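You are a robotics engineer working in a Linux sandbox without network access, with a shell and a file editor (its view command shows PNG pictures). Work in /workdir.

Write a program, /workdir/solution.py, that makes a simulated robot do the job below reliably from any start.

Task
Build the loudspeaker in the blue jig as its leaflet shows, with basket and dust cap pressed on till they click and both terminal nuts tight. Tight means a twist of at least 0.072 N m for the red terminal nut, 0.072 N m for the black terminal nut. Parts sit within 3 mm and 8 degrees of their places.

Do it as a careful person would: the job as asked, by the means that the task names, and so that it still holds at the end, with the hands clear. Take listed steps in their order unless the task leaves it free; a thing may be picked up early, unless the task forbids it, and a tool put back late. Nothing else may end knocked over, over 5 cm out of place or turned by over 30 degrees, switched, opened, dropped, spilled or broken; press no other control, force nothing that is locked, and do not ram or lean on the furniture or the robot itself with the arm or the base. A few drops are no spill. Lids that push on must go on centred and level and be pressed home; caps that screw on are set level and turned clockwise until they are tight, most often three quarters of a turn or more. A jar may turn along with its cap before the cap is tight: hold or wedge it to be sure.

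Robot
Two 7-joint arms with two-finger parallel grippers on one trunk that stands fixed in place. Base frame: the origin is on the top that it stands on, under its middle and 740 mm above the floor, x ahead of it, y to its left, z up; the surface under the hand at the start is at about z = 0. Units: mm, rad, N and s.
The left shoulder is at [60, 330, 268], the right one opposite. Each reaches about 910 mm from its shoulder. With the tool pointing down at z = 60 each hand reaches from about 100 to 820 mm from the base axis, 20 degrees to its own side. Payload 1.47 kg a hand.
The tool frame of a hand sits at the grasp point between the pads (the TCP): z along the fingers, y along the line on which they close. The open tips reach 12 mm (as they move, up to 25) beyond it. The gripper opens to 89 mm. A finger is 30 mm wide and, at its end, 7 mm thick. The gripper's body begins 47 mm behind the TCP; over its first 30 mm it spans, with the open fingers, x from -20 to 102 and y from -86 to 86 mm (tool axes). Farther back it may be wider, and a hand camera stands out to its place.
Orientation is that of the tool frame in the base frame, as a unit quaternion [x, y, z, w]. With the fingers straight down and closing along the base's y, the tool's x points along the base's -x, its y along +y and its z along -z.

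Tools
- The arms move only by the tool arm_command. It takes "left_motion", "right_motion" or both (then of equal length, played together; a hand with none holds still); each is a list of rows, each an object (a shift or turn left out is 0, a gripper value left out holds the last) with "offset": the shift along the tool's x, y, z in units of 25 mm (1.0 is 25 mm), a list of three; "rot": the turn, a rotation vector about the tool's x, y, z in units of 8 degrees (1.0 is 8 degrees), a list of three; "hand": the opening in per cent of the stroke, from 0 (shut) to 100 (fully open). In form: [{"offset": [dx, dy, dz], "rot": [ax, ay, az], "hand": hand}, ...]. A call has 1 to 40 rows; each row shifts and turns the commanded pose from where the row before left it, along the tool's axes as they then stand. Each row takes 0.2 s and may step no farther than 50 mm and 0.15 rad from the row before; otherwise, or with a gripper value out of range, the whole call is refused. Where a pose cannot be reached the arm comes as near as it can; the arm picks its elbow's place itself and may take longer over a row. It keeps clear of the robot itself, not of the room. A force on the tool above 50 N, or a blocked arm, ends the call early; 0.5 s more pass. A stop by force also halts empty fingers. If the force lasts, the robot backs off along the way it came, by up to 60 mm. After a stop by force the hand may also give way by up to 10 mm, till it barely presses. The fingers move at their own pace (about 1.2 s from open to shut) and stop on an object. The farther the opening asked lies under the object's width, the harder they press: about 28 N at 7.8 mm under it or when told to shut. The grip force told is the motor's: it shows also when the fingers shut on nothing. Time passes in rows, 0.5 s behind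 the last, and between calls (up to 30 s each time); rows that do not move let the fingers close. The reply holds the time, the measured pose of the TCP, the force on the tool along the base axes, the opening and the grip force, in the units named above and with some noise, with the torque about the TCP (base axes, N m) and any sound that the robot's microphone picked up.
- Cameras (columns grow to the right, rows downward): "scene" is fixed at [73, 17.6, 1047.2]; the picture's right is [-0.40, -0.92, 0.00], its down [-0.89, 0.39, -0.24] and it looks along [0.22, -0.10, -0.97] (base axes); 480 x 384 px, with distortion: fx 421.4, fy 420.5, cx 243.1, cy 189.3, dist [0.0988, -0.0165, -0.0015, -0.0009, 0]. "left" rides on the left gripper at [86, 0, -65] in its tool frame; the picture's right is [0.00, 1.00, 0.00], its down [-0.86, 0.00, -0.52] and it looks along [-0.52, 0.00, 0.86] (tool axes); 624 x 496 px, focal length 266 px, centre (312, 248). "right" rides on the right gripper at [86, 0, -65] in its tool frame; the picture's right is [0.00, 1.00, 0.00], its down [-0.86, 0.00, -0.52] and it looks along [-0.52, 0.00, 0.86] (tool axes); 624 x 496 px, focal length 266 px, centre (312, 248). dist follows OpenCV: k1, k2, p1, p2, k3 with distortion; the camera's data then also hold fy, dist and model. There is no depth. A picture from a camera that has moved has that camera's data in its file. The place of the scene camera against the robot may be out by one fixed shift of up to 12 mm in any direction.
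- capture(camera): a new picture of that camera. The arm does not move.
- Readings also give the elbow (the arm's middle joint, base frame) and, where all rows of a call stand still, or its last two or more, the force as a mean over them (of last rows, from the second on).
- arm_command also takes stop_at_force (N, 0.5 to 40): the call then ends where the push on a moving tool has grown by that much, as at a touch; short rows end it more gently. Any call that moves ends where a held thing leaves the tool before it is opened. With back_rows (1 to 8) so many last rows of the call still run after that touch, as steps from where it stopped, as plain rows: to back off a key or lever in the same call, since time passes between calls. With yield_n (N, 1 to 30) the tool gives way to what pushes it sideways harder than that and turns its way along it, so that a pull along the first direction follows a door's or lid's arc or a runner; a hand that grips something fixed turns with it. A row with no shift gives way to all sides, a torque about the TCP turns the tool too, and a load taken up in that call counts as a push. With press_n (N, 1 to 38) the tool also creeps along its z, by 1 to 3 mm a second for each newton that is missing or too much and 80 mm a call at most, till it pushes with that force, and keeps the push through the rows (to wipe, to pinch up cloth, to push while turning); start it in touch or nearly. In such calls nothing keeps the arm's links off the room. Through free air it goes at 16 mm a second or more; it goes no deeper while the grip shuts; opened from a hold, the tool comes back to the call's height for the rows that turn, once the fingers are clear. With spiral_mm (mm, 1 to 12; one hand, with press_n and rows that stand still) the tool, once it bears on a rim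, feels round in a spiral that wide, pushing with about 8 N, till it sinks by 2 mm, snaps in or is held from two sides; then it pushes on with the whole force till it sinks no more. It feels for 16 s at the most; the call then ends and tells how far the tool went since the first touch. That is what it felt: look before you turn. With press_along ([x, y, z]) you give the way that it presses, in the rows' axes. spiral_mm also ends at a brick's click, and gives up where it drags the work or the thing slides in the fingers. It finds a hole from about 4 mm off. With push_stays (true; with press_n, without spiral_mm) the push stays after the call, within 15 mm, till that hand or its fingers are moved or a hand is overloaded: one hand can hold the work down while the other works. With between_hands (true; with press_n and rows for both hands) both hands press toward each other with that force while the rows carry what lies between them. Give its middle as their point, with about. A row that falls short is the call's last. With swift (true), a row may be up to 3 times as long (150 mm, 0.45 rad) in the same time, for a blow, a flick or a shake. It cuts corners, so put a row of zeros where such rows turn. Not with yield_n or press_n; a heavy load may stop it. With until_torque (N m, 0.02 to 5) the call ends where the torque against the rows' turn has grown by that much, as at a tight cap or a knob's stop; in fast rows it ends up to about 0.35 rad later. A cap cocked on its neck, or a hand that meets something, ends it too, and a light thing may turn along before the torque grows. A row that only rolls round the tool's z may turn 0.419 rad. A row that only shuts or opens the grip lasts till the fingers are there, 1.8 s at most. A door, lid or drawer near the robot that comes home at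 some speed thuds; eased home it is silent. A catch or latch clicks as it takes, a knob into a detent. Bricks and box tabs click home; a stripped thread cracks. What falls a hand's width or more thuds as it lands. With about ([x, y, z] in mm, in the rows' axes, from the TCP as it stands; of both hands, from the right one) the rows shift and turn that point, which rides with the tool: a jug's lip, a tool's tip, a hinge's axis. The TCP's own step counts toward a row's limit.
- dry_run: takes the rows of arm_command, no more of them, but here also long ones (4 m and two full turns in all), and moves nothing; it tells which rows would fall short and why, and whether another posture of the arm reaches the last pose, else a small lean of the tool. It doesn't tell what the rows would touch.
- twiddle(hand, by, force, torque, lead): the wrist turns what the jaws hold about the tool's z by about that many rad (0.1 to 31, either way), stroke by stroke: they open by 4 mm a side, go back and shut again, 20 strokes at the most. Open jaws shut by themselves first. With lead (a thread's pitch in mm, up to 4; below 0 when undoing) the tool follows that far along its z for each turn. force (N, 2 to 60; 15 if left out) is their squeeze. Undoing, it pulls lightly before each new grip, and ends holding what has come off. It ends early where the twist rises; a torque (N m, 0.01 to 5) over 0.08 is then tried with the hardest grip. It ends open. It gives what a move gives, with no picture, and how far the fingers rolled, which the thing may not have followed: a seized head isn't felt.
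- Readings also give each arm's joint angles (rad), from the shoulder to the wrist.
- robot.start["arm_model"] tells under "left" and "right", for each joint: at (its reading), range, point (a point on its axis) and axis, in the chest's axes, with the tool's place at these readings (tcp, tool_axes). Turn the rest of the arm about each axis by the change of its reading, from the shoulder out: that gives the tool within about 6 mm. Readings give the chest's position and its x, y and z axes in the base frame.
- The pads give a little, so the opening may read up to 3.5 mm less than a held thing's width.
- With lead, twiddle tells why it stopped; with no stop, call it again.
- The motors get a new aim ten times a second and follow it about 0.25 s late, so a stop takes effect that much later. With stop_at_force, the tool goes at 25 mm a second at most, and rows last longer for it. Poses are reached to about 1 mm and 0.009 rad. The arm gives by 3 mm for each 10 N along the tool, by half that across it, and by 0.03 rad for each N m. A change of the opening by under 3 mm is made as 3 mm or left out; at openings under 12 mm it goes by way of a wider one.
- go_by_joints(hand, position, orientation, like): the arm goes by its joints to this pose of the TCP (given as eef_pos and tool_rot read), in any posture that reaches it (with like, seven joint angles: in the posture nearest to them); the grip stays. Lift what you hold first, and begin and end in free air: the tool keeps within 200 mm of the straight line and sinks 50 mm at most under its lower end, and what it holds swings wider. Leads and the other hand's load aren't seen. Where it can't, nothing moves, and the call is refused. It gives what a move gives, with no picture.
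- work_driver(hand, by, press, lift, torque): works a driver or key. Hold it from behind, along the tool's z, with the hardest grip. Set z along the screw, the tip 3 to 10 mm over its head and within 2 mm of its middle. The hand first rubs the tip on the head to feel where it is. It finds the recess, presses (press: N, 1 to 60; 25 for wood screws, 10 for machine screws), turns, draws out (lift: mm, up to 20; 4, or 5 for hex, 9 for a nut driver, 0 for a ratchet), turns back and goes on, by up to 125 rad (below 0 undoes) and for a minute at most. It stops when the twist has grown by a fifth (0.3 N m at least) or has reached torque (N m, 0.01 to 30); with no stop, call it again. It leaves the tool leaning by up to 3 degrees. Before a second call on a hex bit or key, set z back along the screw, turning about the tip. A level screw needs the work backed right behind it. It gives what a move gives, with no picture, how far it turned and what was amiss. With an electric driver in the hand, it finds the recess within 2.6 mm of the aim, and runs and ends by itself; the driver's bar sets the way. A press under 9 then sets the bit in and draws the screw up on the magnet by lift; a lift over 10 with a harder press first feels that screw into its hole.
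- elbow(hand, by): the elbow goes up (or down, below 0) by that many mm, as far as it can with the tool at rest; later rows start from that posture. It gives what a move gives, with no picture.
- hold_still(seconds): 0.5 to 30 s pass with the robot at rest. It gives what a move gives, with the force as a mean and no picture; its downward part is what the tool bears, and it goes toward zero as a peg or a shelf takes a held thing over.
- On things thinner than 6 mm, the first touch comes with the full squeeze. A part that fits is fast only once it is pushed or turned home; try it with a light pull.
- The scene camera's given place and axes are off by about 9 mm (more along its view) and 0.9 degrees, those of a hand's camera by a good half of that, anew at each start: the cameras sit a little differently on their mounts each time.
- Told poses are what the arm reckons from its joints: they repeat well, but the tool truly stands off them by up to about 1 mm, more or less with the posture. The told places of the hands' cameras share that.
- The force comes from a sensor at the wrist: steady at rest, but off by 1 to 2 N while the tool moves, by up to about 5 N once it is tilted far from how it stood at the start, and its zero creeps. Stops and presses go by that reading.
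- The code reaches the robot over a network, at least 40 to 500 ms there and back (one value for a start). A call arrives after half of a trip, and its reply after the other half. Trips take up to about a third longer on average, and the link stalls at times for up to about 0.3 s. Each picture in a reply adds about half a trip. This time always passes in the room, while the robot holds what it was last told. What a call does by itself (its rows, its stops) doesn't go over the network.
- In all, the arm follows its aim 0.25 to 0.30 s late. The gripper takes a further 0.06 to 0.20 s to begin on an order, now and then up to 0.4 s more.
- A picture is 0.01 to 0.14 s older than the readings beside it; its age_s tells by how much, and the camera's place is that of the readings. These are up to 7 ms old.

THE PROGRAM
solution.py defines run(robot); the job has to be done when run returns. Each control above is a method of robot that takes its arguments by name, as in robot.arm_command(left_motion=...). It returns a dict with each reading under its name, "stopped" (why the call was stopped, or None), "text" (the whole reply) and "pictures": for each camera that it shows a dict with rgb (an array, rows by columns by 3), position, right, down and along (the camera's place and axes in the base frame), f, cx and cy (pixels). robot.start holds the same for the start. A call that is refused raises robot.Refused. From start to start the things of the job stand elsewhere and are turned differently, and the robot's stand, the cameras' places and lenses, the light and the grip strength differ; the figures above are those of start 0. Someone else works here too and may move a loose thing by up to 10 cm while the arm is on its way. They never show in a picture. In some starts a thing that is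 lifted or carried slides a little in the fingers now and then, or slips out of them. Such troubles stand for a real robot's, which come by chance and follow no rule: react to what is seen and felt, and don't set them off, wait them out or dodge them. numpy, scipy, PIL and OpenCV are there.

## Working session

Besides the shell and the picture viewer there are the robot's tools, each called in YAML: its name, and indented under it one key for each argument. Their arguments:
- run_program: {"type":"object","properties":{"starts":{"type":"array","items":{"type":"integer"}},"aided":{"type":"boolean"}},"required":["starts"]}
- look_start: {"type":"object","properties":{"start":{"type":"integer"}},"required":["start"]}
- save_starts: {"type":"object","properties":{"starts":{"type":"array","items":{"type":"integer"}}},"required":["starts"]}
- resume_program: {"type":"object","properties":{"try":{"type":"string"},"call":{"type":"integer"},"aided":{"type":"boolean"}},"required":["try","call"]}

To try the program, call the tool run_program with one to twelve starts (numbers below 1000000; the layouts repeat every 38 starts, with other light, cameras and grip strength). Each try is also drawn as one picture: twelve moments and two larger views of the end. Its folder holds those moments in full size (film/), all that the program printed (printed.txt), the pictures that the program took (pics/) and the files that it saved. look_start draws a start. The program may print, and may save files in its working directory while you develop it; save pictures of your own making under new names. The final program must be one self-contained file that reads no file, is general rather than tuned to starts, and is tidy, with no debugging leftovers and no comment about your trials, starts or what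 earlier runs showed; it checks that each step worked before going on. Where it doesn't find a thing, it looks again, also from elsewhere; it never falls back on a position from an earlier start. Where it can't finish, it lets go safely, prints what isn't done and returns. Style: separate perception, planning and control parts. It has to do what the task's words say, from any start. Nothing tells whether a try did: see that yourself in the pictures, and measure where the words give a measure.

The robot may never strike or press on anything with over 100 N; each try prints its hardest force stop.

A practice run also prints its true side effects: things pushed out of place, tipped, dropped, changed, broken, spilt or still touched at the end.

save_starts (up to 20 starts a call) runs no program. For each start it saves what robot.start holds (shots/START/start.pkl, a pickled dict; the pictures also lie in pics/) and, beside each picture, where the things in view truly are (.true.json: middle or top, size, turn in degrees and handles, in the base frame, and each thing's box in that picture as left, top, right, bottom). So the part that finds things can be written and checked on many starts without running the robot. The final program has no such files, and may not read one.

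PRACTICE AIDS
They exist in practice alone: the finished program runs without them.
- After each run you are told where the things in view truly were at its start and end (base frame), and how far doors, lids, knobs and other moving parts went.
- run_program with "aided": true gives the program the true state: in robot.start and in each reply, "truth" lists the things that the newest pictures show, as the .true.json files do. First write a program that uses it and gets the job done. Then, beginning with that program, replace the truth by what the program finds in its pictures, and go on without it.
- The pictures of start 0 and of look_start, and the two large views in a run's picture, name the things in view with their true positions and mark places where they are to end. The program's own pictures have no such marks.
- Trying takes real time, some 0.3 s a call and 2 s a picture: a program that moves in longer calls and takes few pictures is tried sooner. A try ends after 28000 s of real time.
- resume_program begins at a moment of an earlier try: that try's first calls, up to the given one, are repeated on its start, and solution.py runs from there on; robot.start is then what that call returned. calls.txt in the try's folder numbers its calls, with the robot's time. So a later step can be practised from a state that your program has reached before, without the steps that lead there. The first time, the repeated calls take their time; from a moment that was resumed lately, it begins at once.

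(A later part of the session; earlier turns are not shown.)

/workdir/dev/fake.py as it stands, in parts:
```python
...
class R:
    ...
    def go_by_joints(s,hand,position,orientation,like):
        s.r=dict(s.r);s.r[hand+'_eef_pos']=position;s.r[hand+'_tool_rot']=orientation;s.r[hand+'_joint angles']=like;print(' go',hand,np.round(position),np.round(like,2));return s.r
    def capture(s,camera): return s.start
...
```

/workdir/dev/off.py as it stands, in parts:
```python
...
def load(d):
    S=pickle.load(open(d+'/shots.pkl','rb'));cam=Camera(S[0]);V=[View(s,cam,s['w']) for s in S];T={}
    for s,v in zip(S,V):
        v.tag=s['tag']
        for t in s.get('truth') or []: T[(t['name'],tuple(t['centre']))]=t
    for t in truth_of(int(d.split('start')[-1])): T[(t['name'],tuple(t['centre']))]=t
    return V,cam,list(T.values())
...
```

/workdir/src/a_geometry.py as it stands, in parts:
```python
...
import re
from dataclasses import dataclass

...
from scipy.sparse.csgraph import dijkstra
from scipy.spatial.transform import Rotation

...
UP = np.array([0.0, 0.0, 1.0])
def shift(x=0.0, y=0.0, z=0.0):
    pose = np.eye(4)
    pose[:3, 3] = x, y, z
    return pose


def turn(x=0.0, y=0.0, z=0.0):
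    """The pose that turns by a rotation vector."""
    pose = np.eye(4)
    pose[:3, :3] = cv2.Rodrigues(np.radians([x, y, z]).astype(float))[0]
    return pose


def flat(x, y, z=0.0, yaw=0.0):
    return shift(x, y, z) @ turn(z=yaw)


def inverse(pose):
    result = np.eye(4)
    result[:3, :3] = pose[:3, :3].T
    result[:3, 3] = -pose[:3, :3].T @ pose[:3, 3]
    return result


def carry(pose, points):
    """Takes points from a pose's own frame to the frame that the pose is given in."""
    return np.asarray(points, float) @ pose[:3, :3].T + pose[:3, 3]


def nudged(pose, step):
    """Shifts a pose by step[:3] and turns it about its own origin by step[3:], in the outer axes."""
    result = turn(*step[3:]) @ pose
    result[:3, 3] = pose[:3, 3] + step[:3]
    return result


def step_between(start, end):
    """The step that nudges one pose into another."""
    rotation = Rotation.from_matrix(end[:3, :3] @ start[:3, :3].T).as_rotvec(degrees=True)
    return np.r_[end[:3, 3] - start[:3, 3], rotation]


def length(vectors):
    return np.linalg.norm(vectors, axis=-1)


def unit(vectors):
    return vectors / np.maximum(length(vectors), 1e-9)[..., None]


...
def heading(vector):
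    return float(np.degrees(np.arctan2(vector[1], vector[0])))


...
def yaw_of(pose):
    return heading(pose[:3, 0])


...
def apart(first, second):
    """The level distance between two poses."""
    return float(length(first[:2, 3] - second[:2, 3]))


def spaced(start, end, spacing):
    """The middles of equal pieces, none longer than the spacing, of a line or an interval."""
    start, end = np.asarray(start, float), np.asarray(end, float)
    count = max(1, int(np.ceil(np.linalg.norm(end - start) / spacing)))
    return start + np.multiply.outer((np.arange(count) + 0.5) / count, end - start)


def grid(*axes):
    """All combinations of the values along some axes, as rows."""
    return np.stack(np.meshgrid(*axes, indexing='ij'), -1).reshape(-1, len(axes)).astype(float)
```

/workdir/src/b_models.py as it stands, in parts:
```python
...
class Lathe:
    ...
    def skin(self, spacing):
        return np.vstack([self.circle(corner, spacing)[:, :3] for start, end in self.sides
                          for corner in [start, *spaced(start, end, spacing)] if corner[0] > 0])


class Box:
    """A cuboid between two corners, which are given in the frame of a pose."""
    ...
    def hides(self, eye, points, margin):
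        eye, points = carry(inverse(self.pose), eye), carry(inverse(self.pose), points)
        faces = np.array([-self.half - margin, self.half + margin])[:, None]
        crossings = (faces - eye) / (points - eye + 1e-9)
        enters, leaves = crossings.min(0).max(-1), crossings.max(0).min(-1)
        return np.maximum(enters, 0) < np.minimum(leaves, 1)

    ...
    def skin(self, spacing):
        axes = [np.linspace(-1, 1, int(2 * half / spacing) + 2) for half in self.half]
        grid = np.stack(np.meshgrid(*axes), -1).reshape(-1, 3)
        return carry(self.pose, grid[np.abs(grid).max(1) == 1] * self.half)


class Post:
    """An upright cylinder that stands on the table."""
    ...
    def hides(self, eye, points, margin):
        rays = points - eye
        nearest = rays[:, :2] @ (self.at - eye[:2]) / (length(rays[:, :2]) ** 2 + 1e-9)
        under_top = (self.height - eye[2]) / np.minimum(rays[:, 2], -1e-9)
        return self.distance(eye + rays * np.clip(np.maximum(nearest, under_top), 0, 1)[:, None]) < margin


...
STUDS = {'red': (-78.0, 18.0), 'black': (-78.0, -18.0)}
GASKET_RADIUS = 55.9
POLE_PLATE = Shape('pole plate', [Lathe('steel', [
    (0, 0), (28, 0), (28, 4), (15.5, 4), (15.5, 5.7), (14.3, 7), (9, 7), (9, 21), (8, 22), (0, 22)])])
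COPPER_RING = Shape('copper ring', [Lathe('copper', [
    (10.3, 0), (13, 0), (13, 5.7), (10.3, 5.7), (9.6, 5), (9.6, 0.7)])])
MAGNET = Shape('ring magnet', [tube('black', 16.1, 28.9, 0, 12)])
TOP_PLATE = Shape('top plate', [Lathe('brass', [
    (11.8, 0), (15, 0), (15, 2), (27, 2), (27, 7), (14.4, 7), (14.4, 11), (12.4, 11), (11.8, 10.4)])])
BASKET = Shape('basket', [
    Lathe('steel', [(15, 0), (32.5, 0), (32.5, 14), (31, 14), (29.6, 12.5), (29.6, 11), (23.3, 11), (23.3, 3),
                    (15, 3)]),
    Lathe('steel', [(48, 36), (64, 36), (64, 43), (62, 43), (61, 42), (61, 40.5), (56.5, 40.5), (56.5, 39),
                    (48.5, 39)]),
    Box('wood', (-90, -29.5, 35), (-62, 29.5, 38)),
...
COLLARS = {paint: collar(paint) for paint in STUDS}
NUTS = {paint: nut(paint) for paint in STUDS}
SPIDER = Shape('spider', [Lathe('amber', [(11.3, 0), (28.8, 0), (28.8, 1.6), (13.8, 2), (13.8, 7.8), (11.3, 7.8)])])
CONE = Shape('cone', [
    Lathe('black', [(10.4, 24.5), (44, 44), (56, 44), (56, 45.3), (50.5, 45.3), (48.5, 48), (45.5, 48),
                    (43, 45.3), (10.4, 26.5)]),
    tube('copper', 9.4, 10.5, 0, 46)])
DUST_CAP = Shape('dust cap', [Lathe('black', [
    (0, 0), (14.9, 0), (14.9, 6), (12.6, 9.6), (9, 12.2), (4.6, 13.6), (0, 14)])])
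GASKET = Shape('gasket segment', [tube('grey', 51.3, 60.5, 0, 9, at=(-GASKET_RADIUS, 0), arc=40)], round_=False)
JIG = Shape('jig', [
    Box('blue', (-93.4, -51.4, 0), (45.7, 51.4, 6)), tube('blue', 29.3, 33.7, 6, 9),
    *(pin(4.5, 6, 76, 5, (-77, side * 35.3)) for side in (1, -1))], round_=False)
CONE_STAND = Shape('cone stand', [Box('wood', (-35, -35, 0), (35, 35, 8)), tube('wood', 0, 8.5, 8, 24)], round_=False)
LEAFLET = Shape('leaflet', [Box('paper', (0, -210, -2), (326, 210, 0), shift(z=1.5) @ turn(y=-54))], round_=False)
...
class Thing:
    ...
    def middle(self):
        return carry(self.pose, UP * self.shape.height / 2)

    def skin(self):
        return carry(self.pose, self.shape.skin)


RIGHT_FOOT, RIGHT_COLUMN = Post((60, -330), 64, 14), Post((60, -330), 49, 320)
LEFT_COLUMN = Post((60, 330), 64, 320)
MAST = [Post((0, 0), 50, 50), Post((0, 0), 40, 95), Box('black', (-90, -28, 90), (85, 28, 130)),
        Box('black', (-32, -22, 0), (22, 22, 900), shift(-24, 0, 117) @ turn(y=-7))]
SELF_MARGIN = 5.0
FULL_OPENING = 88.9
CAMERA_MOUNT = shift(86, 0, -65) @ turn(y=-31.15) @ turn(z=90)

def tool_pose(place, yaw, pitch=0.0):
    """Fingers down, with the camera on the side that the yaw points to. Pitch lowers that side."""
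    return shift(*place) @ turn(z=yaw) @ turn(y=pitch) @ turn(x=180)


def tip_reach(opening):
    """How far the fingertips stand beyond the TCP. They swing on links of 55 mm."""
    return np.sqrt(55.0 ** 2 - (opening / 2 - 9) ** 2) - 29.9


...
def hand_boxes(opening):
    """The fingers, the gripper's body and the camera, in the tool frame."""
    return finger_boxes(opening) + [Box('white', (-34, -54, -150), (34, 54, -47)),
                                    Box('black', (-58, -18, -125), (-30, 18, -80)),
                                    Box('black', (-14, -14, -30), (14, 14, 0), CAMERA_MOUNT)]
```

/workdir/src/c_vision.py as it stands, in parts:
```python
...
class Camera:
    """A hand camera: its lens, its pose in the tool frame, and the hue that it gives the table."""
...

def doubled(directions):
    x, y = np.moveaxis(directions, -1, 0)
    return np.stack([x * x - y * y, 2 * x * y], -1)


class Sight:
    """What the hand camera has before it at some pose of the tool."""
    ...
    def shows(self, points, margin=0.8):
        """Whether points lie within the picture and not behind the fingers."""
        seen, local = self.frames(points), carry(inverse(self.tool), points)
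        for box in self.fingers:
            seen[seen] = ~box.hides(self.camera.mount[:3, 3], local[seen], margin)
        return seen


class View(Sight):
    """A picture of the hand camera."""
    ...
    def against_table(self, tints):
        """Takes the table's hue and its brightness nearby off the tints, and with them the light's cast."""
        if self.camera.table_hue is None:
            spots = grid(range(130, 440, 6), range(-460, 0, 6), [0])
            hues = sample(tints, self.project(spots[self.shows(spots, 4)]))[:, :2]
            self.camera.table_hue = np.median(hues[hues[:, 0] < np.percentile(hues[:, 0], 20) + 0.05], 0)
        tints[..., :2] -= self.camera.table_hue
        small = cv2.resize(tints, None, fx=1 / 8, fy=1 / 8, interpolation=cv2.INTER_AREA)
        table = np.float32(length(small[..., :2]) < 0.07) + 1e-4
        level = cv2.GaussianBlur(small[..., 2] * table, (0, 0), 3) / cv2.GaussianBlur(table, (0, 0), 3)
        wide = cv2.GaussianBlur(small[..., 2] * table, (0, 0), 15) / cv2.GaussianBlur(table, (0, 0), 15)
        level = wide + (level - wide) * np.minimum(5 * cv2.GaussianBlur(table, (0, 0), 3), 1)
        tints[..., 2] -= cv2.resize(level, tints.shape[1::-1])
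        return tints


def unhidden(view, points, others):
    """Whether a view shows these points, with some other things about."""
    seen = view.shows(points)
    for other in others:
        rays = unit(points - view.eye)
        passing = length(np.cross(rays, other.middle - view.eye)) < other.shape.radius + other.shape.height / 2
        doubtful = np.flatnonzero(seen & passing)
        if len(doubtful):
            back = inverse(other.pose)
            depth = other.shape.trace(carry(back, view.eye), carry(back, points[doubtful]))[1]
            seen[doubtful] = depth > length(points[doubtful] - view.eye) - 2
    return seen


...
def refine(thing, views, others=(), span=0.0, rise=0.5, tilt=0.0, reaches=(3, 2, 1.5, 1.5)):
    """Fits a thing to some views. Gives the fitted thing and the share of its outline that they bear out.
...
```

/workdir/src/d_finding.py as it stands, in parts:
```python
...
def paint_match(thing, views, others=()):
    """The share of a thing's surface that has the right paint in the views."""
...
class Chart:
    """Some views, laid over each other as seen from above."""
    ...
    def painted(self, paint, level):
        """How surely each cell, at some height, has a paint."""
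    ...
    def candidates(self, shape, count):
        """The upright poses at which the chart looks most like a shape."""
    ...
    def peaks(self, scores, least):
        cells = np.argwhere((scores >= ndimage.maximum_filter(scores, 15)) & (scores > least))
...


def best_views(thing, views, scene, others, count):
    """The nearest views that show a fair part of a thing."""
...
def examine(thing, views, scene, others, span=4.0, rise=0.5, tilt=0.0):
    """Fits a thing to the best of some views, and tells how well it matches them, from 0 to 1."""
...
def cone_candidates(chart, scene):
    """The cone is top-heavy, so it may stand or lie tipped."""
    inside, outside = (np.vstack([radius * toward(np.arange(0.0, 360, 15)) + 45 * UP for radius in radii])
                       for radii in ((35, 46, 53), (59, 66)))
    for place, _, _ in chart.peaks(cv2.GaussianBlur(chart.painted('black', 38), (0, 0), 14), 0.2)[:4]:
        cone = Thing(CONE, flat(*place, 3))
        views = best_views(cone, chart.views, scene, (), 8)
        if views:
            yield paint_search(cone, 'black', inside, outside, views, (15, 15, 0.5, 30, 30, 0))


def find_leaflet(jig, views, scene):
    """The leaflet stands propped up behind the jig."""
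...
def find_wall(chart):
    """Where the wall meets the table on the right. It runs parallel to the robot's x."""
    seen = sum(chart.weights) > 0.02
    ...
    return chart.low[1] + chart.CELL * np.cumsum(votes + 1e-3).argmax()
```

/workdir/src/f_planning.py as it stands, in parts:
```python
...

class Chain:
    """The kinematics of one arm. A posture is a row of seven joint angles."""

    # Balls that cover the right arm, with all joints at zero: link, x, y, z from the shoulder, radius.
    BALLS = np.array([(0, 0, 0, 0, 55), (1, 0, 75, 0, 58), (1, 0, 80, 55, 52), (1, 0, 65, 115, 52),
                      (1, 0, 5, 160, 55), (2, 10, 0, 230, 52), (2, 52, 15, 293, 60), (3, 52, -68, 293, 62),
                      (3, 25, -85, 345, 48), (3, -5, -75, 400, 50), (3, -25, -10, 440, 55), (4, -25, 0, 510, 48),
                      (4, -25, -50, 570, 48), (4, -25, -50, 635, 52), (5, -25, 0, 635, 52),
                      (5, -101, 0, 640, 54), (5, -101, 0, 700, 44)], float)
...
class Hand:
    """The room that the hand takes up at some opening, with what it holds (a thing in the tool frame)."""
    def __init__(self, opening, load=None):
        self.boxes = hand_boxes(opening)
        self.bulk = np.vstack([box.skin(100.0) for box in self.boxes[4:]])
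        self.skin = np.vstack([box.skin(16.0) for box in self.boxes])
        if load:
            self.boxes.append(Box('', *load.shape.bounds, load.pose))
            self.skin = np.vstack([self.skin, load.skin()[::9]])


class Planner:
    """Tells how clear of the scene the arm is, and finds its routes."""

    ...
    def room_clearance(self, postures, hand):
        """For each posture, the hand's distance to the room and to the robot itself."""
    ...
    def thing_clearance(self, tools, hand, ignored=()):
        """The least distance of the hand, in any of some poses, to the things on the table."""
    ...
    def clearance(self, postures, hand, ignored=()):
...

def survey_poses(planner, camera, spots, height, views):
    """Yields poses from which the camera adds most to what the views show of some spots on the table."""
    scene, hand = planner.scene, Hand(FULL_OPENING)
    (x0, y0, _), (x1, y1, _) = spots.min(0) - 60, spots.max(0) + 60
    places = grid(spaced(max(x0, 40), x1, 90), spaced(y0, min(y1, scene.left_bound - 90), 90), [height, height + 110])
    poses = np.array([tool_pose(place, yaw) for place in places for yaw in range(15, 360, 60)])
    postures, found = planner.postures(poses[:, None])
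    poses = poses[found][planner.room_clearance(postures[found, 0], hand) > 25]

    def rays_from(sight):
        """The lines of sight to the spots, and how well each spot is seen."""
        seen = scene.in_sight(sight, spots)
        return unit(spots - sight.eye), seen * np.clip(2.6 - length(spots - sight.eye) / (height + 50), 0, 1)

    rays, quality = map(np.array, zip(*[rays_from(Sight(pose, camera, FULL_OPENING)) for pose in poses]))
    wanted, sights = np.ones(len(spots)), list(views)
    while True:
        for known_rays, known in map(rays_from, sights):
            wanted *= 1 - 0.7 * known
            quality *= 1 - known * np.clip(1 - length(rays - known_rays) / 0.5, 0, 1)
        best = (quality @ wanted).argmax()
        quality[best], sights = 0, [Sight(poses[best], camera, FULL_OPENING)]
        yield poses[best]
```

View /workdir/v/a.jpg

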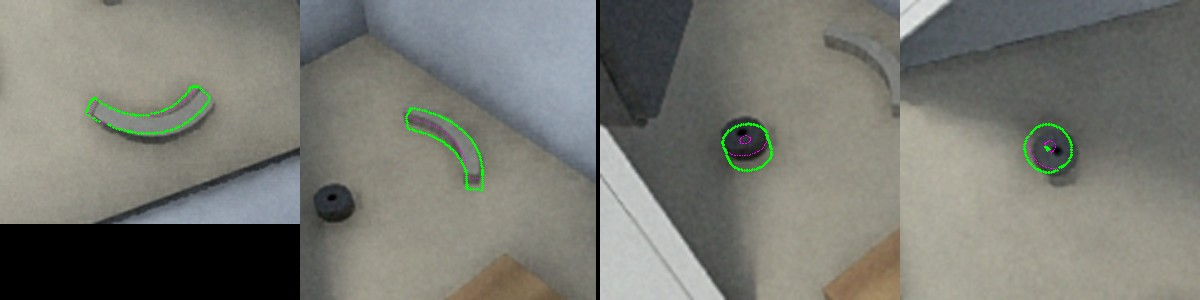

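```bash
cd /workdir && python - <<'E'
p='/workdir/src/c_vision.py';s=open(p).read()
a=s.index("        table = np.float32(length(small");b=s.index("def unhidden(")
s=s[:a]+'''        blue, green, bright = cv2.split(small)
        wide = local_mean(small, np.hypot(blue, green) < 0.07, 15, 0 * small + [0, 0, bright.mean()], 1e-3)
        shade = np.clip(wide[..., 2] - bright, 0, None)
        table = (np.hypot(blue - 0.16 * shade, green) < 0.06) & (shade < 0.66)
        return tints - cv2.resize(local_mean(small, table, 3, wide, 0.1), tints.shape[1::-1])


'''+s[b:]
s=s.replace('''def doubled(''','''def local_mean(image, mask, radius, default, least):
    """The mean of the masked pixels round each pixel. Where there are hardly any, it goes over to a default."""
    total, share = (cv2.GaussianBlur(np.float32(part), (0, 0), radius) for part in (image * mask[..., None], mask))
    return np.float32((total + least * default) / (share[..., None] + least))


def doubled(''').replace("0 * small + [0, 0, bright.mean()]","UP * bright.mean()")
open(p,'w').write(s)
p='/workdir/src/d_finding.py';s=open(p).read()
s=s.replace('''    for place, _, _ in chart.peaks(cv2.GaussianBlur(chart.painted('black', 38), (0, 0), 14), 0.2)[:4]:''','''    blots = cv2.GaussianBlur(chart.painted('black', 38), (0, 0), 18, borderType=cv2.BORDER_CONSTANT)
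    for place, _, _ in chart.peaks(blots, 0.15)[:3]:''')
open(p,'w').write(s)
p='/workdir/src/b_models.py';s=open(p).read()
s=s.replace('''        return carry(self.pose, self.shape.skin)
''','''        return carry(self.pose, self.shape.skin)

    def contains(self, points):
        points = carry(inverse(self.pose), points)
        return np.any([solid.contains(points) for solid in self.shape.solids], 0)

    def overlaps(self, other):
        near = apart(self.pose, other.pose) < self.shape.radius + other.shape.radius
        return near and max(self.contains(other.skin()).mean(), other.contains(self.skin()).mean()) > 0.12
''')
s=s.replace("LEFT_COLUMN = Post((60, 330), 64, 320)\n","""LEFT_ARM_PARKED = [Post((60, 330), 64, 600), Box('white', (-60, 190, 470), (520, 560, 750)),
                   Box('white', (370, 380, 380), (600, 600, 750))]
""")
open(p,'w').write(s)
E
cat > src/e_scene.py <<'E'
STOCK = [POLE_PLATE, COPPER_RING, MAGNET, TOP_PLATE, BASKET, *COLLARS.values(), *NUTS.values(), SPIDER, CONE,
         DUST_CAP, *[GASKET] * 4, CONE_STAND]
TALL = (CONE, BASKET, JIG)
GOOD_MATCH = 0.55


class Scene:
    """What is known of the room and of the things in it."""

    TABLE_BACK, KIT_WIDTH = -50.0, 800.0

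    def __init__(self):
        self.wall, self.jig, self.leaflet = -1500.0, None, None
        self.loose, self.built = [], []

    @property
    def front(self):
        """The x of the wall ahead, which the leaflet stands against."""
        return self.leaflet.place[0] + 205 if self.leaflet else 630.0

    def area(self, middle=None, reach=0.0):
        """Two corners of the table that the kit lies on, or of the part of it round a place."""
        corners = np.array([[self.TABLE_BACK, self.wall], [self.front, self.wall + self.KIT_WIDTH]])
        if middle is None:
            return corners
        return np.clip([middle[:2] - reach, middle[:2] + reach], corners[0], corners[1] + [0, 100])

    def furniture(self):
        """What the arm must keep off. Until the leaflet is found, that is wherever it might stand."""
        if self.leaflet:
            pose, half = self.leaflet.pose, 214
        else:
            pose, half = shift(self.jig.place[0] + 130 if self.jig else 400), 1500
        return [Box('wall', (-1000, -2000, -100), (2000, self.wall, 2000)),
                Box('wall', (self.front, -2000, -100), (2000, 2000, 2000)),
                Box('paper', (-3, -half, -200), (328, half, 5), pose @ turn(y=-54)), *LEFT_ARM_PARKED, *MAST]

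    def in_sight(self, sight, points):
        """Whether neither the fingers, nor the room, nor the robot's base hide some points."""
        seen = sight.shows(points, 2)
        for block in self.furniture() + [RIGHT_COLUMN, RIGHT_FOOT]:
            seen[seen] = ~block.hides(sight.eye, points[seen], 0)
        return seen

    def things(self):
        return [thing for thing in [self.jig, *self.built, *self.loose] if thing]

    def around(self, thing):
        """The other things that may hide some of a thing."""
        return [other for other in self.things() if other is not thing
                and apart(other.pose, thing.pose) < other.shape.radius + thing.shape.radius + 2 * other.shape.height]

    def missing(self):
        return list(Counter(STOCK) - Counter(thing.shape for thing in self.built + self.loose))

    def forget_moved(self, views):
        """Forgets the loose things that some new views no longer show in their places."""
        for thing in list(self.loose):
            others = self.around(thing)
            near = [view for view in best_views(thing, views, self, others, 2) if length(view.eye - thing.middle) < 360]
            if near and paint_match(thing, near, others) < 0.5 and examine(thing, near, self, others)[1] < 0.4:
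                self.loose.remove(thing)

    def discover(self, views, area):
        """Looks in some views for the things that are missing; first for those that may hide others."""
        for tall in (True, False):
            shapes = [shape for shape in self.missing() if (shape in TALL) == tall]
            if not shapes:
                continue
            chart = Chart(views, self, *area, [thing for thing in self.things() if thing.shape in (CONE, BASKET)])
            matches = []
            for shape in shapes:
                for thing in cone_candidates(chart, self) if shape is CONE else chart.candidates(shape, 5 + 5 * (shape is GASKET)):
                    hiders = [other for other in self.around(thing) if other.shape in TALL]
                    matches.append(examine(thing, views, self, hiders, 4, *leeway(shape)))
            for thing, match in sorted(matches, key=lambda pair: -pair[1]):
                known = self.built + self.loose
                if match > GOOD_MATCH and thing.shape in self.missing() and not any(map(thing.overlaps, known)):
                    self.loose.append(thing)


def leeway(shape):
    """By how much the height and the tilt of a loose thing may differ from what is expected."""
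    return (4.0, 6.0) if shape is CONE else (0.5, 0.0)


E
sed -i 's/^from dataclasses/from collections import Counter\nfrom dataclasses/' src/a_geometry.py
python - <<'E'
p='/workdir/src/f_planning.py';s=open(p).read()
a=s.index('def survey_poses')
s=s[:a]+'''def survey_poses(planner, camera, area, views, count, start):
    """Poses from which the camera adds most to what some views show of an area, in a handy order."""
    scene, (low, high) = planner.scene, area
    spots = grid(spaced(low[0], high[0], 25), spaced(low[1], high[1], 25), [5])
    places = grid(spaced(max(low[0] - 90, 40), high[0] + 60, 90), spaced(low[1] - 60, high[1] - 40, 90), [190, 300])
    poses = np.array([tool_pose(place, yaw) for place in places for yaw in range(15, 360, 60)])
    postures, found = planner.postures(poses[:, None])
    found[found] = planner.room_clearance(postures[found, 0], Hand(FULL_OPENING)) > 25
    poses, postures = poses[found], postures[found, 0]

    def rays_from(sight):
        """The lines of sight to the spots, and how well each spot is seen."""
        nearness = np.clip(2.6 - length(spots - sight.eye) / 240, 0, 1)
        return unit(spots - sight.eye), scene.in_sight(sight, spots) * nearness

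    rays, quality = map(np.array, zip(*[rays_from(Sight(pose, camera, FULL_OPENING)) for pose in poses]))
    wanted, sights, chosen = np.ones(len(spots)), list(views), []
    for _ in range(count):
        for known_rays, known in map(rays_from, sights):
            wanted *= 1 - 0.7 * known
            quality *= 1 - known * np.clip(0.95 - length(rays - known_rays) / 0.5, 0, 1)
        chosen.append((quality @ wanted).argmax())
        sights = [Sight(poses[chosen[-1]], camera, FULL_OPENING)]
    while chosen:
        nearest = chosen.pop(length((postures[chosen] - start) * JOINT_COSTS).argmin())
        start = postures[nearest]
        yield poses[nearest]


def viewpoints(planner, camera, thing, hand, eyes, start):
    """Yields poses for a close look at a thing, from another side than some eyes have."""
    poses = []
    for yaw, pitch, distance in grid(range(0, 360, 30), (0, -20, 20), (175, 215, 290)):
        pose = tool_pose((0, 0, 0), yaw, pitch)
        poses.append(shift(*thing.middle - carry(pose @ camera.mount, distance * unit(np.array([0, -0.1, 1])))) @ pose)
    poses = np.array(poses)
    postures, found = planner.postures(poses[:, None])
    lines = (poses @ camera.mount)[:, :3, 3] - thing.middle
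    costs = length(lines) / 60 + length((postures[:, 0] - start) * JOINT_COSTS) + 4 * length(poses[:, :2, 2])
    for eye in eyes:
        costs += 12 * np.maximum(0.7 - length(unit(lines) - unit(eye - thing.middle)), 0)
    points, others = thing.skin()[::len(thing.shape.skin) // 16], planner.scene.around(thing)
    for index in [index for index in np.argsort(costs) if found[index]]:
        sight = Sight(poses[index], camera, hand.opening)
        if (hand.lowest(poses[index]) > SAFE_HEIGHT - 10 and planner.scene.in_sight(sight, points).mean() > 0.7
                and (thing not in planner.scene.loose or unhidden(sight, points, others).mean() > 0.6)
                and planner.clearance(postures[index], hand) > 12):
            yield poses[index]


'''
s=s.replace('''class Chain:''','''SAFE_HEIGHT = 88.0
JOINT_COSTS = np.array([1, 2, 1, 1, 1, 1, 0.25])


class Chain:''').replace("====\n\n\nSAFE","====\n\nSAFE")
s=s.replace('''        self.boxes = hand_boxes(opening)
''','''        self.opening, self.boxes = opening, hand_boxes(opening)
''').replace('''load.skin()[::9]])
''','''load.skin()[::9]])

    def lowest(self, pose):
        return carry(pose, self.skin)[:, 2].min()
''')
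open(p,'w').write(s)
E
cat > src/g_grasps.py <<'E'
# ======================================================================================
# Planning: the steps of the leaflet, grasps and places
# ======================================================================================

ALL_ROUND = [turn(z=yaw) for yaw in range(0, 360, 15)]
EITHER_WAY = [turn(z=90), turn(z=-90)]


@dataclass
class Grip:
    """How a part is held: its width there, how high the fingertips stand on it, and where along it."""
    width: float
    height: float
    lowest: float = 1.0
    spots: list = field(default_factory=lambda: ALL_ROUND)
    offset: float = 0.0

    def tool(self, spot, pitch):
        """The tool's pose in the part's frame. A leaning hand takes the part with the pads' lower corners."""
        height, along = self.height, self.offset
        if pitch:
            slope = np.tan(np.radians(abs(pitch)))
            inward = max(1.3 / slope, 3.0)
            height, along = self.lowest + inward * slope, np.sign(pitch) * (15 - inward)
        return spot @ tool_pose((0, 0, height), 0, pitch) @ shift(-along, 0, -tip_reach(self.width))


GRIPS = {
    POLE_PLATE: Grip(18, 9, 8.5),
    COPPER_RING: Grip(26, 1),
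    MAGNET: Grip(58, 2.5),
    TOP_PLATE: Grip(54, 2.8),
    BASKET: Grip(18.5, 30, 30, [turn(z=side) @ shift(54.8) @ way for side in (90, -90, 0) for way in EITHER_WAY]),
    **{shape: Grip(15, 1.5, offset=5) for shape in COLLARS.values()},
    **{shape: Grip(21, 5, 2) for shape in NUTS.values()},
    SPIDER: Grip(27.6, 3, 3),
    CONE: Grip(21, 38, 36.5),
    DUST_CAP: Grip(30, 1),
    GASKET: Grip(11.5, 3.7, 1, [shift(-1.1) @ way for way in EITHER_WAY]),
}


@dataclass
class Step:
    """A part goes to a seat in the frame of its base. It starts so far above the seat, straight over it."""
    shape: Shape
    base: Shape
    seat: np.ndarray
    above: float


STEPS = [
    Step(POLE_PLATE, JIG, shift(z=6), 12),
    Step(COPPER_RING, POLE_PLATE, shift(z=7), 23),
    Step(MAGNET, POLE_PLATE, shift(z=4), 25),
    Step(TOP_PLATE, MAGNET, shift(z=10), 15),
    Step(BASKET, TOP_PLATE, shift(z=7), 22),
    *(Step(COLLARS[paint], BASKET, shift(*STUDS[paint], 38), 27) for paint in ('black', 'red')),
    *(Step(NUTS[paint], BASKET, shift(*STUDS[paint], 46), 19) for paint in ('red', 'black')),
    Step(SPIDER, BASKET, shift(z=11), 12),
    Step(CONE, SPIDER, shift(z=-16), 32),
    Step(DUST_CAP, CONE, shift(z=40), 14),
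    *(Step(GASKET, BASKET, turn(z=side) @ shift(GASKET_RADIUS, 0, 40.5), 12) for side in (180, 90, 0, 270)),
]


@dataclass
class Approach:
    """A straight way in, from a pose in free air to the pose where the fingers shut or open."""
    hover: np.ndarray
    pose: np.ndarray
    posture: np.ndarray
    opening: float
    merit: float
    pitch: float = 0.0


def hover_over(pose, hand, along, least):
    """The pose from which the hand comes straight in along some line, clear of whatever lies on the table."""
    return shift(*along * max(least, (SAFE_HEIGHT - hand.lowest(pose)) / max(along[2], 0.8))) @ pose


def approaches(planner, paths, openings, start, ignored=(), least=2.0):
    """Those of some straight paths that are clear at one of some openings, the best first."""
    found, hands = [], [Hand(opening) for opening in openings]
    for (hover, pose), postures, reached in zip(paths, *planner.postures(paths)):
        tools = [shift(*share * (hover - pose)[:3, 3]) @ pose for share in (0, 0.12, 0.3, 0.5, 0.75)]
        for hand in hands if reached else ():
            room = planner.room_clearance(postures, hand).min() - 3
            gap = min(room, planner.thing_clearance(tools, hand, ignored)) if room > least else room
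            if gap > least:
                cramped = np.minimum(postures - planner.chain.low, planner.chain.high - postures).min() < 0.1
                merit = (4 * np.log(min(gap, 20) - least + 1) + hand.opening / 2 - 4 * cramped
                         - length((postures[0] - start) * JOINT_COSTS))
                found.append(Approach(hover, pose, postures[0], hand.opening, merit))
                break
    return sorted(found, key=lambda approach: -approach.merit)


def grasps(planner, thing, start, ignored=()):
    """Yields the ways to take a thing: first square to it, then with the hand leaning more and more."""
    grip = GRIPS[thing.shape]
    hand = Hand(grip.width)
    for lean in (0, 10, 18, 26, 34, 42):
        poses = [thing.pose @ grip.tool(spot, pitch) for spot in grip.spots for pitch in {lean, -lean}]
        paths = [(hover_over(pose, hand, -pose[:3, 2], 40), pose) for pose in poses if pose[2, 2] < -0.6]
        for grasp in approaches(planner, paths, (grip.width + 13, grip.width + 7), start, [thing, *ignored]):
            grasp.pitch = lean
            yield grasp


def placings(planner, load, seats, start, least=0.3):
    """The ways to bring a held part to one of some seats."""
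    width = GRIPS[load.shape].width
    hand = Hand(width, load)
    poses = [seat @ inverse(load.pose) for seat in seats]
    paths = [(hover_over(pose, hand, UP, 35), pose) for pose in poses]
    return approaches(planner, paths, (width + 7, width + 4), start, least=least)


def free_spots(scene, shape, near):
    """Places on the table where a part may lie within easy reach, the best first."""
    low, high = scene.area()
    spots = grid(np.arange(low[0] + 80, high[0], 12), np.arange(low[1] + 90, high[1] - 40 - shape.radius, 12), [3])
    reach = length(spots[:, :2] - RIGHT_COLUMN.at)
    spots = spots[(reach > 265) & (reach < 620)]
    taken = cKDTree(np.vstack([thing.skin()[::5, :2] for thing in scene.things()]))
    gaps = [taken.query(spots[:, :2])[0], length(spots - scene.jig.place) - 85]
    gaps += [block.distance(spots) - 25 for block in scene.furniture()]
    gaps += [length((spots - thing.middle)[:, :2]) - 90 for thing in scene.loose if thing.shape in TALL]
    gaps = np.min(gaps, 0) - shape.radius
    merits = np.minimum(gaps, 40 if shape in TALL else 25) - length(spots - near) / 40
    chosen = []
    for spot in spots[np.argsort(-merits)][gaps[np.argsort(-merits)] > 3]:
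        if all(length(spot - other) > 40 for other in chosen):
            chosen.append(spot)
            yield spot * [1, 1, 0]


E
sed -i 's/import dataclass$/import dataclass, field/; s/^from scipy.spatial.transform/from scipy.spatial import cKDTree\nfrom scipy.spatial.transform/' src/a_geometry.py
cat > src/h_arm.py <<'E'
# ======================================================================================
# Control: the arm
# ======================================================================================


class Trouble(Exception):
    """A step did not go as planned."""


class Arm:
    """One arm and its camera. Its poses are given as the camera's pictures reckon them."""

    def __init__(self, robot, side, scene):
        self.robot, self.side, self.reply = robot, side, robot.start
        self.planner = Planner(Chain(robot.start, side), scene)
        self.camera = Camera(robot.start['pictures'][side])
        self.bias, self.load = np.zeros(3), None
        self.aim = self.pose

    def reading(self, name):
        return np.array(self.reply[f'{self.side}_{name}'], float)

    @property
    def pose(self):
        pose = shift(*self.reading('eef_pos') + self.bias)
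        pose[:3, :3] = Rotation.from_quat(self.reading('tool_rot')).as_matrix()
        return pose

    @property
    def posture(self):
        return self.reading('joint angles')

    @property
    def opening(self):
        return float(self.reading('width'))

    @property
    def hand(self):
        return Hand(self.opening, self.load)

    def view_in(self, reply):
        return View(reply['pictures'][self.side], self.camera, self.opening)

    def look(self):
        """Takes a picture once the arm has come to rest."""
        self.play([{}])
        view = self.view_in(self.robot.capture(camera=self.side))
        change = (view.tool - self.pose)[:3, 3]
        self.bias, self.aim = self.bias + change, shift(*change) @ self.aim
        return view

    def play(self, rows, aim=None, **options):
        """Plays rows that lead to an aim. Gives the reason if they were stopped."""
        self.reply = self.robot.arm_command(**{f'{self.side}_motion': rows}, **options)
        if self.reply['stopped'] or 'press_n' in options:
            self.aim = self.pose
        elif aim is not None:
            self.aim = aim
        return self.reply['stopped']

    def line(self, pose, stride=30.0, **options):
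        """Goes straight to a pose. Gives the reason if it was stopped."""
        step = step_between(self.aim, pose)
        count = int(max(length(step[:3]) / stride, length(step[3:]) / 7)) + 1
        axes = [nudged(self.aim, step * row / count)[:3, :3] for row in range(count)]
        rows = [{'offset': (step[:3] @ turned / count / 25).tolist(), 'rot': (step[3:] @ turned / count / 8).tolist()}
                for turned in axes]
        return self.play(rows, pose, **options)

    def glide(self, pose, **options):
        """Goes straight to a pose, where nothing should be in the way."""
        stopped = self.line(pose, **options)
        if stopped or length((self.pose - pose)[:3, 3]) > 4:
            self.aim = self.pose
            raise Trouble(stopped or 'the hand fell short')

    def set_opening(self, opening):
        return self.play([{'hand': float(np.clip(100 * opening / FULL_OPENING, 0, 100))}])

    def swing(self, pose, posture):
        try:
            self.reply = self.robot.go_by_joints(
                hand=self.side, position=(pose[:3, 3] - self.bias).tolist(), like=posture.tolist(),
                orientation=Rotation.from_matrix(pose[:3, :3]).as_quat().tolist())
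        except self.robot.Refused as refusal:
            raise Trouble(f'a move was refused: {refusal}') from None
        self.aim = self.pose if self.reply['stopped'] else pose
        if self.reply['stopped']:
            raise Trouble(self.reply['stopped'])

    def travel(self, pose, posture=None):
        """Goes to a pose in free air, around whatever is in the way."""
        if posture is None:
            postures, found = self.planner.postures([[pose]])
            if not found[0]:
                raise Trouble('a pose is out of reach')
            posture = postures[0, 0]
        route = self.planner.route(self.posture, posture, self.hand)
        if not route:
            raise Trouble('there is no clear way for the arm')
        for stop, posture in zip([*self.planner.chain.tools(np.array(route))[:-1], pose], route):
            self.swing(stop, posture)


E
cat > src/i_task.py <<'E'
# ======================================================================================
# Control: the job
# ======================================================================================

TOUCH = 5.0


class Builder:
    """Builds the loudspeaker with the right hand."""

    def __init__(self, robot):
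        self.robot, self.scene = robot, Scene()
        self.arm = Arm(robot, 'right', self.scene)
        self.planner, self.camera = self.arm.planner, self.arm.camera
        self.views = []
        self.overreach = 0.0

    # ---------------------------------------------------------------------------- looking

    def look(self):
        self.views.append(self.arm.look())
        return self.views[-1]

    def look_from(self, poses, count=None):
        """Takes a picture from each pose that the arm gets to, or from the first few."""
        views = []
        for pose in poses:
            try:
                self.arm.travel(pose)
            except Trouble:
                continue
            views.append(self.look())
            if len(views) == count:
                break
        return views

    def survey(self, area, count):
        self.arm.set_opening(FULL_OPENING)
        return self.look_from(survey_poses(self.planner, self.camera, area, self.views, count, self.arm.posture))

    def look_at(self, thing, eyes=()):
        poses = viewpoints(self.planner, self.camera, thing, self.arm.hand, eyes, self.arm.posture)
        return self.look_from(itertools.islice(poses, 4), 1)

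    def prepare(self):
        scene, arm = self.scene, self.arm
        left = Arm(self.robot, 'left', scene)
        parked = tool_pose((470, 480, 400), 20)
        left.swing(parked, left.planner.chain.postures(parked[None])[0][0])
        self.views.append(arm.view_in(self.robot.start))
        scene.wall = find_wall(Chart(self.views, scene, (0, -1100), (400, -400), [])) + 15
        self.find_jig()
        self.calibrate()
        scene.leaflet = find_leaflet(scene.jig, self.views, scene)[0]
        self.survey(scene.area(), 9)
        scene.wall -= 60
        scene.wall = find_wall(Chart(self.views, scene, (0, scene.wall), (400, -400), [])) + 2
        scene.leaflet = find_leaflet(scene.jig, self.views, scene)[0]
        scene.discover(self.views, scene.area())
        upright = [thing for thing in scene.things() if thing.shape not in (CONE, CONE_STAND, GASKET)]
        calibrate(self.camera, upright, self.views, (3, 2, 1.5))
        self.feel_table()

    def find_jig(self):
        scene = self.scene
        area = np.array([[100, scene.wall + 150], [560, scene.wall + 600]])
        for _ in range(4):
            self.survey(area, 2)
            bare = Scene()
            matches = [examine(thing, [view], bare, (), 8) for view in self.views
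                       for thing in Chart([view], bare, *area, []).candidates(JIG, 2)]
            matches += [examine(Thing(JIG, thing.pose @ flat(-48, 0, 0, 180)), [view], bare, (), 8)
                        for thing, _ in matches for view in self.views]
            jig, match = max(matches, key=lambda pair: pair[1], default=(None, 0))
            if match > GOOD_MATCH:
                scene.jig = jig
                return
        raise Trouble('the jig was not found')

    def calibrate(self):
        """Looks at the jig from all round, to learn where the camera sits on the hand."""
        jig = self.scene.jig
        outward = heading(jig.place[:2] - RIGHT_COLUMN.at)
        views = self.look_from(tool_pose(carry(jig.pose, (-20, 0, height)), outward + yaw)
                               for yaw, height in ((-130, 115), (-60, 140), (10, 115), (80, 140), (150, 115)))
        calibrate(self.camera, [jig], views, (24, 20, 16, 12, 8, 5, 3, 2))
        calibrate(self.camera, [jig], self.views, (6, 4, 3, 2, 1.5))

    def feel_table(self):
        """Touches the table, to learn how far the fingertips reach as the camera reckons it."""
        spot = next(free_spots(self.scene, MAGNET, self.scene.jig.place))
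        hand = Hand(20)
        poses = [tool_pose(spot + tip_reach(20) * UP, yaw) for yaw in range(0, 360, 30)]
        paths = [(hover_over(pose, hand, UP, 0), pose) for pose in poses]
        way = approaches(self.planner, paths, [20], self.arm.posture)[0]
        self.arm.set_opening(20)
        self.arm.travel(way.hover, way.posture)
        self.arm.glide(shift(z=6) @ way.pose, stop_at_force=TOUCH)
        self.arm.line(shift(z=-5) @ way.pose, 1.0, stop_at_force=4)
        self.overreach = self.arm.pose[2, 3] - way.pose[2, 3]
        self.arm.glide(way.hover)

    def search(self, shape):
        """Finds a loose part, looking again from elsewhere while it is missing."""
        scene = self.scene
        for attempt in range(4):
            known = [thing for thing in scene.loose if thing.shape is shape]
            if known:
                return known[0]
            cones = [thing for thing in scene.loose if thing.shape is CONE]
            if attempt == 1 and cones:
                area = scene.area(cones[0].middle, 120)
                self.take(cones[0])
                self.set_aside()
                views = self.survey(area, 2)
            else:
                area = scene.area()
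                views = self.survey(area, 6)
            scene.forget_moved(views)
            scene.discover(self.views, area)
        raise Trouble(f'the {shape} was not found')

    def locate(self, thing, views):
        """Measures a loose thing in some close views. If it is gone, notes what they show instead."""
        scene = self.scene
        fitted, match = examine(thing, views, scene, scene.around(thing), 4, *leeway(thing.shape))
        print('  locate', thing.shape, step_between(thing.pose, fitted.pose).round(1), fitted.place.round(1), round(match, 2))  # DEV
        if match < GOOD_MATCH:
            scene.loose.remove(thing)
            self.views = views[-1:]
            scene.forget_moved(self.views)
            scene.discover(self.views, scene.area(thing.middle, 200))
            raise Trouble(f'the {thing.shape} is not where it was')
        thing.pose = fitted.pose

    # --------------------------------------------------------------------------- handling

    def take(self, thing, suits=None):
        """Picks up a loose thing, if it can in a way that suits. Tells whether it does."""
        arm, grip = self.arm, GRIPS[thing.shape]
        grasp, suited = self.choose_grasp(thing, suits)
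        hold = inverse(grasp.pose) @ thing.pose
        arm.set_opening(grasp.opening)
        views = self.look_at(thing, [carry(grasp.hover, self.camera.mount[:3, 3])])
        arm.travel(grasp.hover, grasp.posture)
        self.locate(thing, views + [self.look()])
        pose = thing.pose @ inverse(hold) @ shift(z=-self.overreach)
        hover = shift(*(grasp.hover - grasp.pose)[:3, 3]) @ pose
        arm.glide(pose, stop_at_force=TOUCH)
        self.scene.loose.remove(thing)
        self.views = []
        arm.set_opening(0)
        print('  grasp', thing.shape, grasp.pitch, suited, 'width', arm.opening, arm.reading('finger_force'), arm.reading('contact_force'), step_between(pose, arm.pose).round(1))  # DEV
        if abs(arm.opening - grip.width + 1) > 4.5:
            raise Trouble(f'the fingers missed the {thing.shape}')
        arm.load = Thing(thing.shape, inverse(arm.pose) @ thing.pose)
        arm.load.pose[1, 3] = hold[1, 3]
        self.check_load()  # DEV
        arm.glide(hover_over(hover, arm.hand, UP, 0), stride=15)
        return suited

    def choose_grasp(self, thing, suits):
        options = grasps(self.planner, thing, self.arm.posture)
        first = next(options, None)
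        if not first:
            raise Trouble(f'there is no way to take the {thing.shape}')
        for grasp in itertools.chain([first], options) if suits else ():
            if grasp.pitch:
                break
            if suits(Thing(thing.shape, inverse(grasp.pose) @ thing.pose)):
                return grasp, True
        return first, False

    def check_load(self):
        """Measures how the held part sits in the fingers."""
        arm = self.arm
        view = arm.look()
        held = Thing(arm.load.shape, view.tool @ arm.load.pose)
        fitted, support = refine(held, [view], (), 2, 0.3, 0)
        free, free_support = refine(held, [view], (), 2, 3, 4)
        print('  load', step_between(arm.load.pose, inverse(view.tool) @ fitted.pose).round(1), round(support, 2), step_between(arm.load.pose, inverse(view.tool) @ free.pose).round(1), round(free_support, 2))  # DEV
        NOTE('load', held, [view])  # DEV

    def release(self, way):
        arm = self.arm
        thing = Thing(arm.load.shape, arm.pose @ arm.load.pose)
        arm.set_opening(way.opening)
        arm.load = None
        arm.glide(shift(z=way.hover[2, 3] - arm.aim[2, 3]) @ arm.aim, stride=20)
        return thing

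    def set_aside(self):
        """Sets the held part down upright, where it is easy to take."""
        arm, shape = self.arm, self.arm.load.shape
        for spot in itertools.islice(free_spots(self.scene, shape, arm.pose[:3, 3]), 8):
            ways = placings(self.planner, arm.load, [shift(*spot) @ spin for spin in ALL_ROUND], arm.posture, 4)
            if ways:
                break
        else:
            raise Trouble(f'there is no room to set down the {shape}')
        arm.travel(ways[0].hover, ways[0].posture)
        self.check_load()
        arm.glide(shift(z=5) @ ways[0].pose, stop_at_force=TOUCH)
        arm.line(shift(z=-1.5) @ ways[0].pose, 1.0, stop_at_force=3)
        print('  aside', spot, step_between(ways[0].pose, arm.pose).round(1), arm.reading('contact_force'))  # DEV
        self.scene.loose.insert(0, self.release(ways[0]))
        self.scene.loose[0].pose = flat(*self.scene.loose[0].place[:2], 0, yaw_of(self.scene.loose[0].pose))

    def seat_of(self, step):
        base = next(thing for thing in self.scene.things() if thing.shape is step.base)
        yaw = yaw_of(base.pose)
        if base.shape.round:
            yaw = heading(base.place - carry(self.scene.jig.pose, (-77, 0, 0)))
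        return flat(*base.place, yaw) @ step.seat

    def fit(self, step):
        arm, seat = self.arm, self.seat_of(step)
        if step.shape in COLLARS.values():
            seat = shift(z=5) @ seat
        seats = [seat @ spin for spin in ALL_ROUND] if step.shape.round else [seat]

        def ways_for(load):
            return placings(self.planner, load, seats, arm.posture)

        if not self.take(self.search(step.shape), ways_for):
            self.set_aside()
            if not self.take(self.search(step.shape), ways_for):
                raise Trouble(f'the {step.shape} cannot be brought to its seat')
        way = ways_for(arm.load)[0]
        arm.travel(way.hover, way.posture)
        arm.glide(shift(z=step.above) @ way.pose)
        self.check_load()
        stopped = arm.line(shift(z=-2 * (step.shape not in COLLARS.values())) @ way.pose, 2.0, stop_at_force=TOUCH)
        print('  seat', step_between(way.pose, arm.pose).round(1), arm.reading('contact_force'), stopped)  # DEV
        thing = self.release(way)
        thing.pose = self.seat_of(step)
        self.scene.built.append(thing)
        views = [self.look()]
        views += self.look_at(thing, [views[0].eye])
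        fitted, support = refine(thing, views, self.scene.around(thing), 2, 2, 2)
        print('  built', step_between(thing.pose, fitted.pose).round(1), fitted.place.round(1), round(support, 2))  # DEV
        NOTE('built', fitted, views)  # DEV
        thing.pose = fitted.pose


def run(robot):
    builder = Builder(robot)
    builder.prepare()
    print('found', builder.scene.missing(), builder.overreach, builder.arm.bias)
    for step in STEPS[:5]:
        print(step.shape, builder.arm.reply['t'])
        builder.fit(step)
E
cat > dev/tail.py <<'E'


# ---- development wrapper
import pickle as _pk, time as _time, traceback as _tb
np.set_printoptions(suppress=True, linewidth=200)
_S=[];_N=[];_B=[]
def NOTE(tag,thing,views,others=()): _N.append((tag,thing.shape.name,thing.pose.copy(),[v.index for v in views],views[0].camera.mount.copy() if views else None,[(o.shape.name,o.pose.copy()) for o in others]))
_vi=Arm.view_in
def _view_in(self,reply):
    v=_vi(self,reply);p=dict(reply['pictures'][self.side],w=self.opening,tag='',truth=reply.get('truth'),call=self.robot.n);p['rgb']=cv2.imencode('.png',v.rgb)[1];v.index=len(_S);_S.append(p);return v
Arm.view_in=_view_in
_bi=Builder.__init__
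def _init(self,robot): _bi(self,robot);_B.append(self)
Builder.__init__=_init
def _state(b):
    T=lambda t:t and (t.shape.name,t.pose.copy());s=b.scene
    return dict(wall=s.wall,jig=T(s.jig),leaflet=T(s.leaflet),loose=[T(t) for t in s.loose],built=[T(t) for t in s.built],load=T(b.arm.load),mount=b.camera.mount,hue=b.camera.table_hue,bias=b.arm.bias,over=b.overreach,aim=b.arm.aim,q=b.arm.posture)
def restore(b,st):
    SH={s.name:s for s in STOCK+[JIG,LEAFLET]};T=lambda t:t and Thing(SH[t[0]],t[1]);s=b.scene
    s.wall,s.jig,s.leaflet,s.loose,s.built=st['wall'],T(st['jig']),T(st['leaflet']),[T(t) for t in st['loose']],[T(t) for t in st['built']]
    b.arm.load=T(st['load']);b.camera.mount=st['mount'];b.camera.table_hue=st['hue'];b.arm.bias=st['bias'];b.overreach=st['over'];b.arm.aim=st['aim']
class _Spy:
    def __init__(s,r): s.r=r;s.start=r.start;s.Refused=r.Refused;s.n=0;s.f=open('log.txt','w');s.states={}
    def __getattr__(s,name):
        def call(**k):
            if _B: s.states[s.n]=_state(_B[-1])
            a={x:(y if not x.endswith('motion') else (len(y),{p:np.round(q,3).tolist() for p,q in y[0].items()})) for x,y in k.items() if x not in('orientation',)}
            a={x:(np.round(y,2).tolist() if x in('position','like') else y) for x,y in a.items()}
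            try: r=getattr(s.r,name)(**k)
            except s.Refused as e: print('REFUSED',name,a,e,file=s.f,flush=True);print('  REFUSED',name,e);raise
            s.n+=1;extra=[l for l in r['text'].split('\n') if not re.match(r'(left_|right_|chest|t:|picture)',l)]
            print(s.n,name,a,'->',*[r.get(x) for x in('t','right_eef_pos','right_contact_force','right_torque','right_width','right_finger_force','right_joint angles')],extra,file=s.f,flush=True) if name!='capture' else print(s.n,'capture',len(_S),file=s.f)
            return r
        return call
_run=run;_print=print
def run(robot):
    global print
    spy=_Spy(robot)
    def print(*a,file=None,**k):
        if file is None:
            _print('#',*a,file=spy.f,flush=True)
            if str(a[0]).startswith('  '): return
        _print(*a,file=file,**k)
    try: (globals().get('experiment') or _run)(spy)
    finally:
        _pk.dump(dict(shots=_S,notes=_N,states=spy.states),open('rec.pkl','wb'));_print('cpu',round(_time.process_time()))
E
cat > mk.sh <<'E'
#!/bin/sh
cd /workdir; cat src/*.py dev/tail.py "$@" > solution.py; python -m py_compile solution.py
E
chmod +x mk.sh; ./mk.sh
```

```text
(no output)
```

run_program:
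  starts: [18]

```text
start 18: the program crashed; ended at 182 s after 105 calls; force stops 0; side effects: none; picture: runs/012_start18/film.png
truly, at the start (base frame, mm): pole plate middle [167.0, 25.0, 11.0], turned -144.0 degrees; copper ring middle [100.0, -170.0, 3.0], turned 75.0 degrees; ring magnet middle [301.0, 82.0, 6.0], turned 124.0 degrees; top plate middle [392.0, -56.0, 6.0], turned 114.0 degrees; red terminal collar middle [460.0, -349.0, 4.0], turned 14.0 degrees; black terminal collar middle [558.0, -487.0, 4.0], turned -44.0 degrees; yellow spider middle [417.0, -152.0, 4.0], turned 83.0 degrees; speaker cone middle [324.0, -391.0, 24.0], turned 167.0 degrees; gasket segment middle [181.0, -207.0, 5.0], turned 62.0 degrees; gasket segment middle [212.0, -361.0, 5.0], turned -119.0 degrees; gasket segment middle [412.0, -524.0, 5.0], turned 92.0 degrees; speaker basket middle [500.0, 93.0, 29.0], turned 103.0 degrees; red terminal nut middle [319.0, -142.0, 6.0], turned 153.0 degrees; black terminal nut middle [208.0, -87.0, 6.0], turned -21.0 degrees; dust cap middle [506.0, -206.0, 7.0], turned 108.0 degrees; cone stand middle [490.0, -480.0, 12.0], turned -90.0 degrees
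truly, at the end (base frame, mm): pole plate middle [167.0, 25.0, 11.0], turned -144.0 degrees; copper ring middle [100.0, -170.0, 3.0], turned 75.0 degrees; ring magnet middle [301.0, 82.0, 6.0], turned 124.0 degrees; top plate middle [394.0, -56.0, 6.0], turned 112.0 degrees; red terminal collar middle [460.0, -349.0, 4.0], turned 14.0 degrees; black terminal collar middle [558.0, -487.0, 4.0], turned -44.0 degrees; yellow spider middle [417.0, -152.0, 4.0], turned 83.0 degrees; speaker cone middle [324.0, -391.0, 24.0], turned 167.0 degrees; gasket segment middle [270.0, -540.0, 5.0], turned -37.0 degrees; gasket segment middle [181.0, -207.0, 5.0], turned 62.0 degrees; gasket segment middle [212.0, -361.0, 5.0], turned -119.0 degrees; gasket segment middle [412.0, -524.0, 5.0], turned 92.0 degrees; speaker basket middle [500.0, 93.0, 29.0], turned 103.0 degrees; red terminal nut middle [319.0, -142.0, 6.0], turned 153.0 degrees; black terminal nut middle [208.0, -87.0, 6.0], turned -21.0 degrees; dust cap middle [506.0, -206.0, 7.0], turned 108.0 degrees
found [pole plate, copper ring, ring magnet, top plate, basket, red collar, black collar, black nut, cone, dust cap, gasket segment, cone stand] 5.160781731986056 [ 0.06251169  0.86158851 -0.74830993]
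pole plate 112.3
cpu 33
Traceback (most recent call last):
  File "solution.py", line 1634, in run
    try: (globals().get('experiment') or _run)(spy)
         ~~~~~~~~~~~~~~~~~~~~~~~~~~~~~~~~~~~~~^^^^^
  File "solution.py", line 1590, in run
    builder.fit(step)
    ~~~~~~~~~~~^^^^^^
  File "solution.py", line 1563, in fit
    if not self.take(self.search(step.shape), ways_for):
                     ~~~~~~~~~~~^^^^^^^^^^^^
  File "solution.py", line 1451, in search
    self.take(cones[0])
    ~~~~~~~~~^^^^^^^^^^
  File "solution.py", line 1493, in take
    raise Trouble(f'the fingers missed the {thing.shape}')
<run_path>.Trouble: the fingers missed the cone
```

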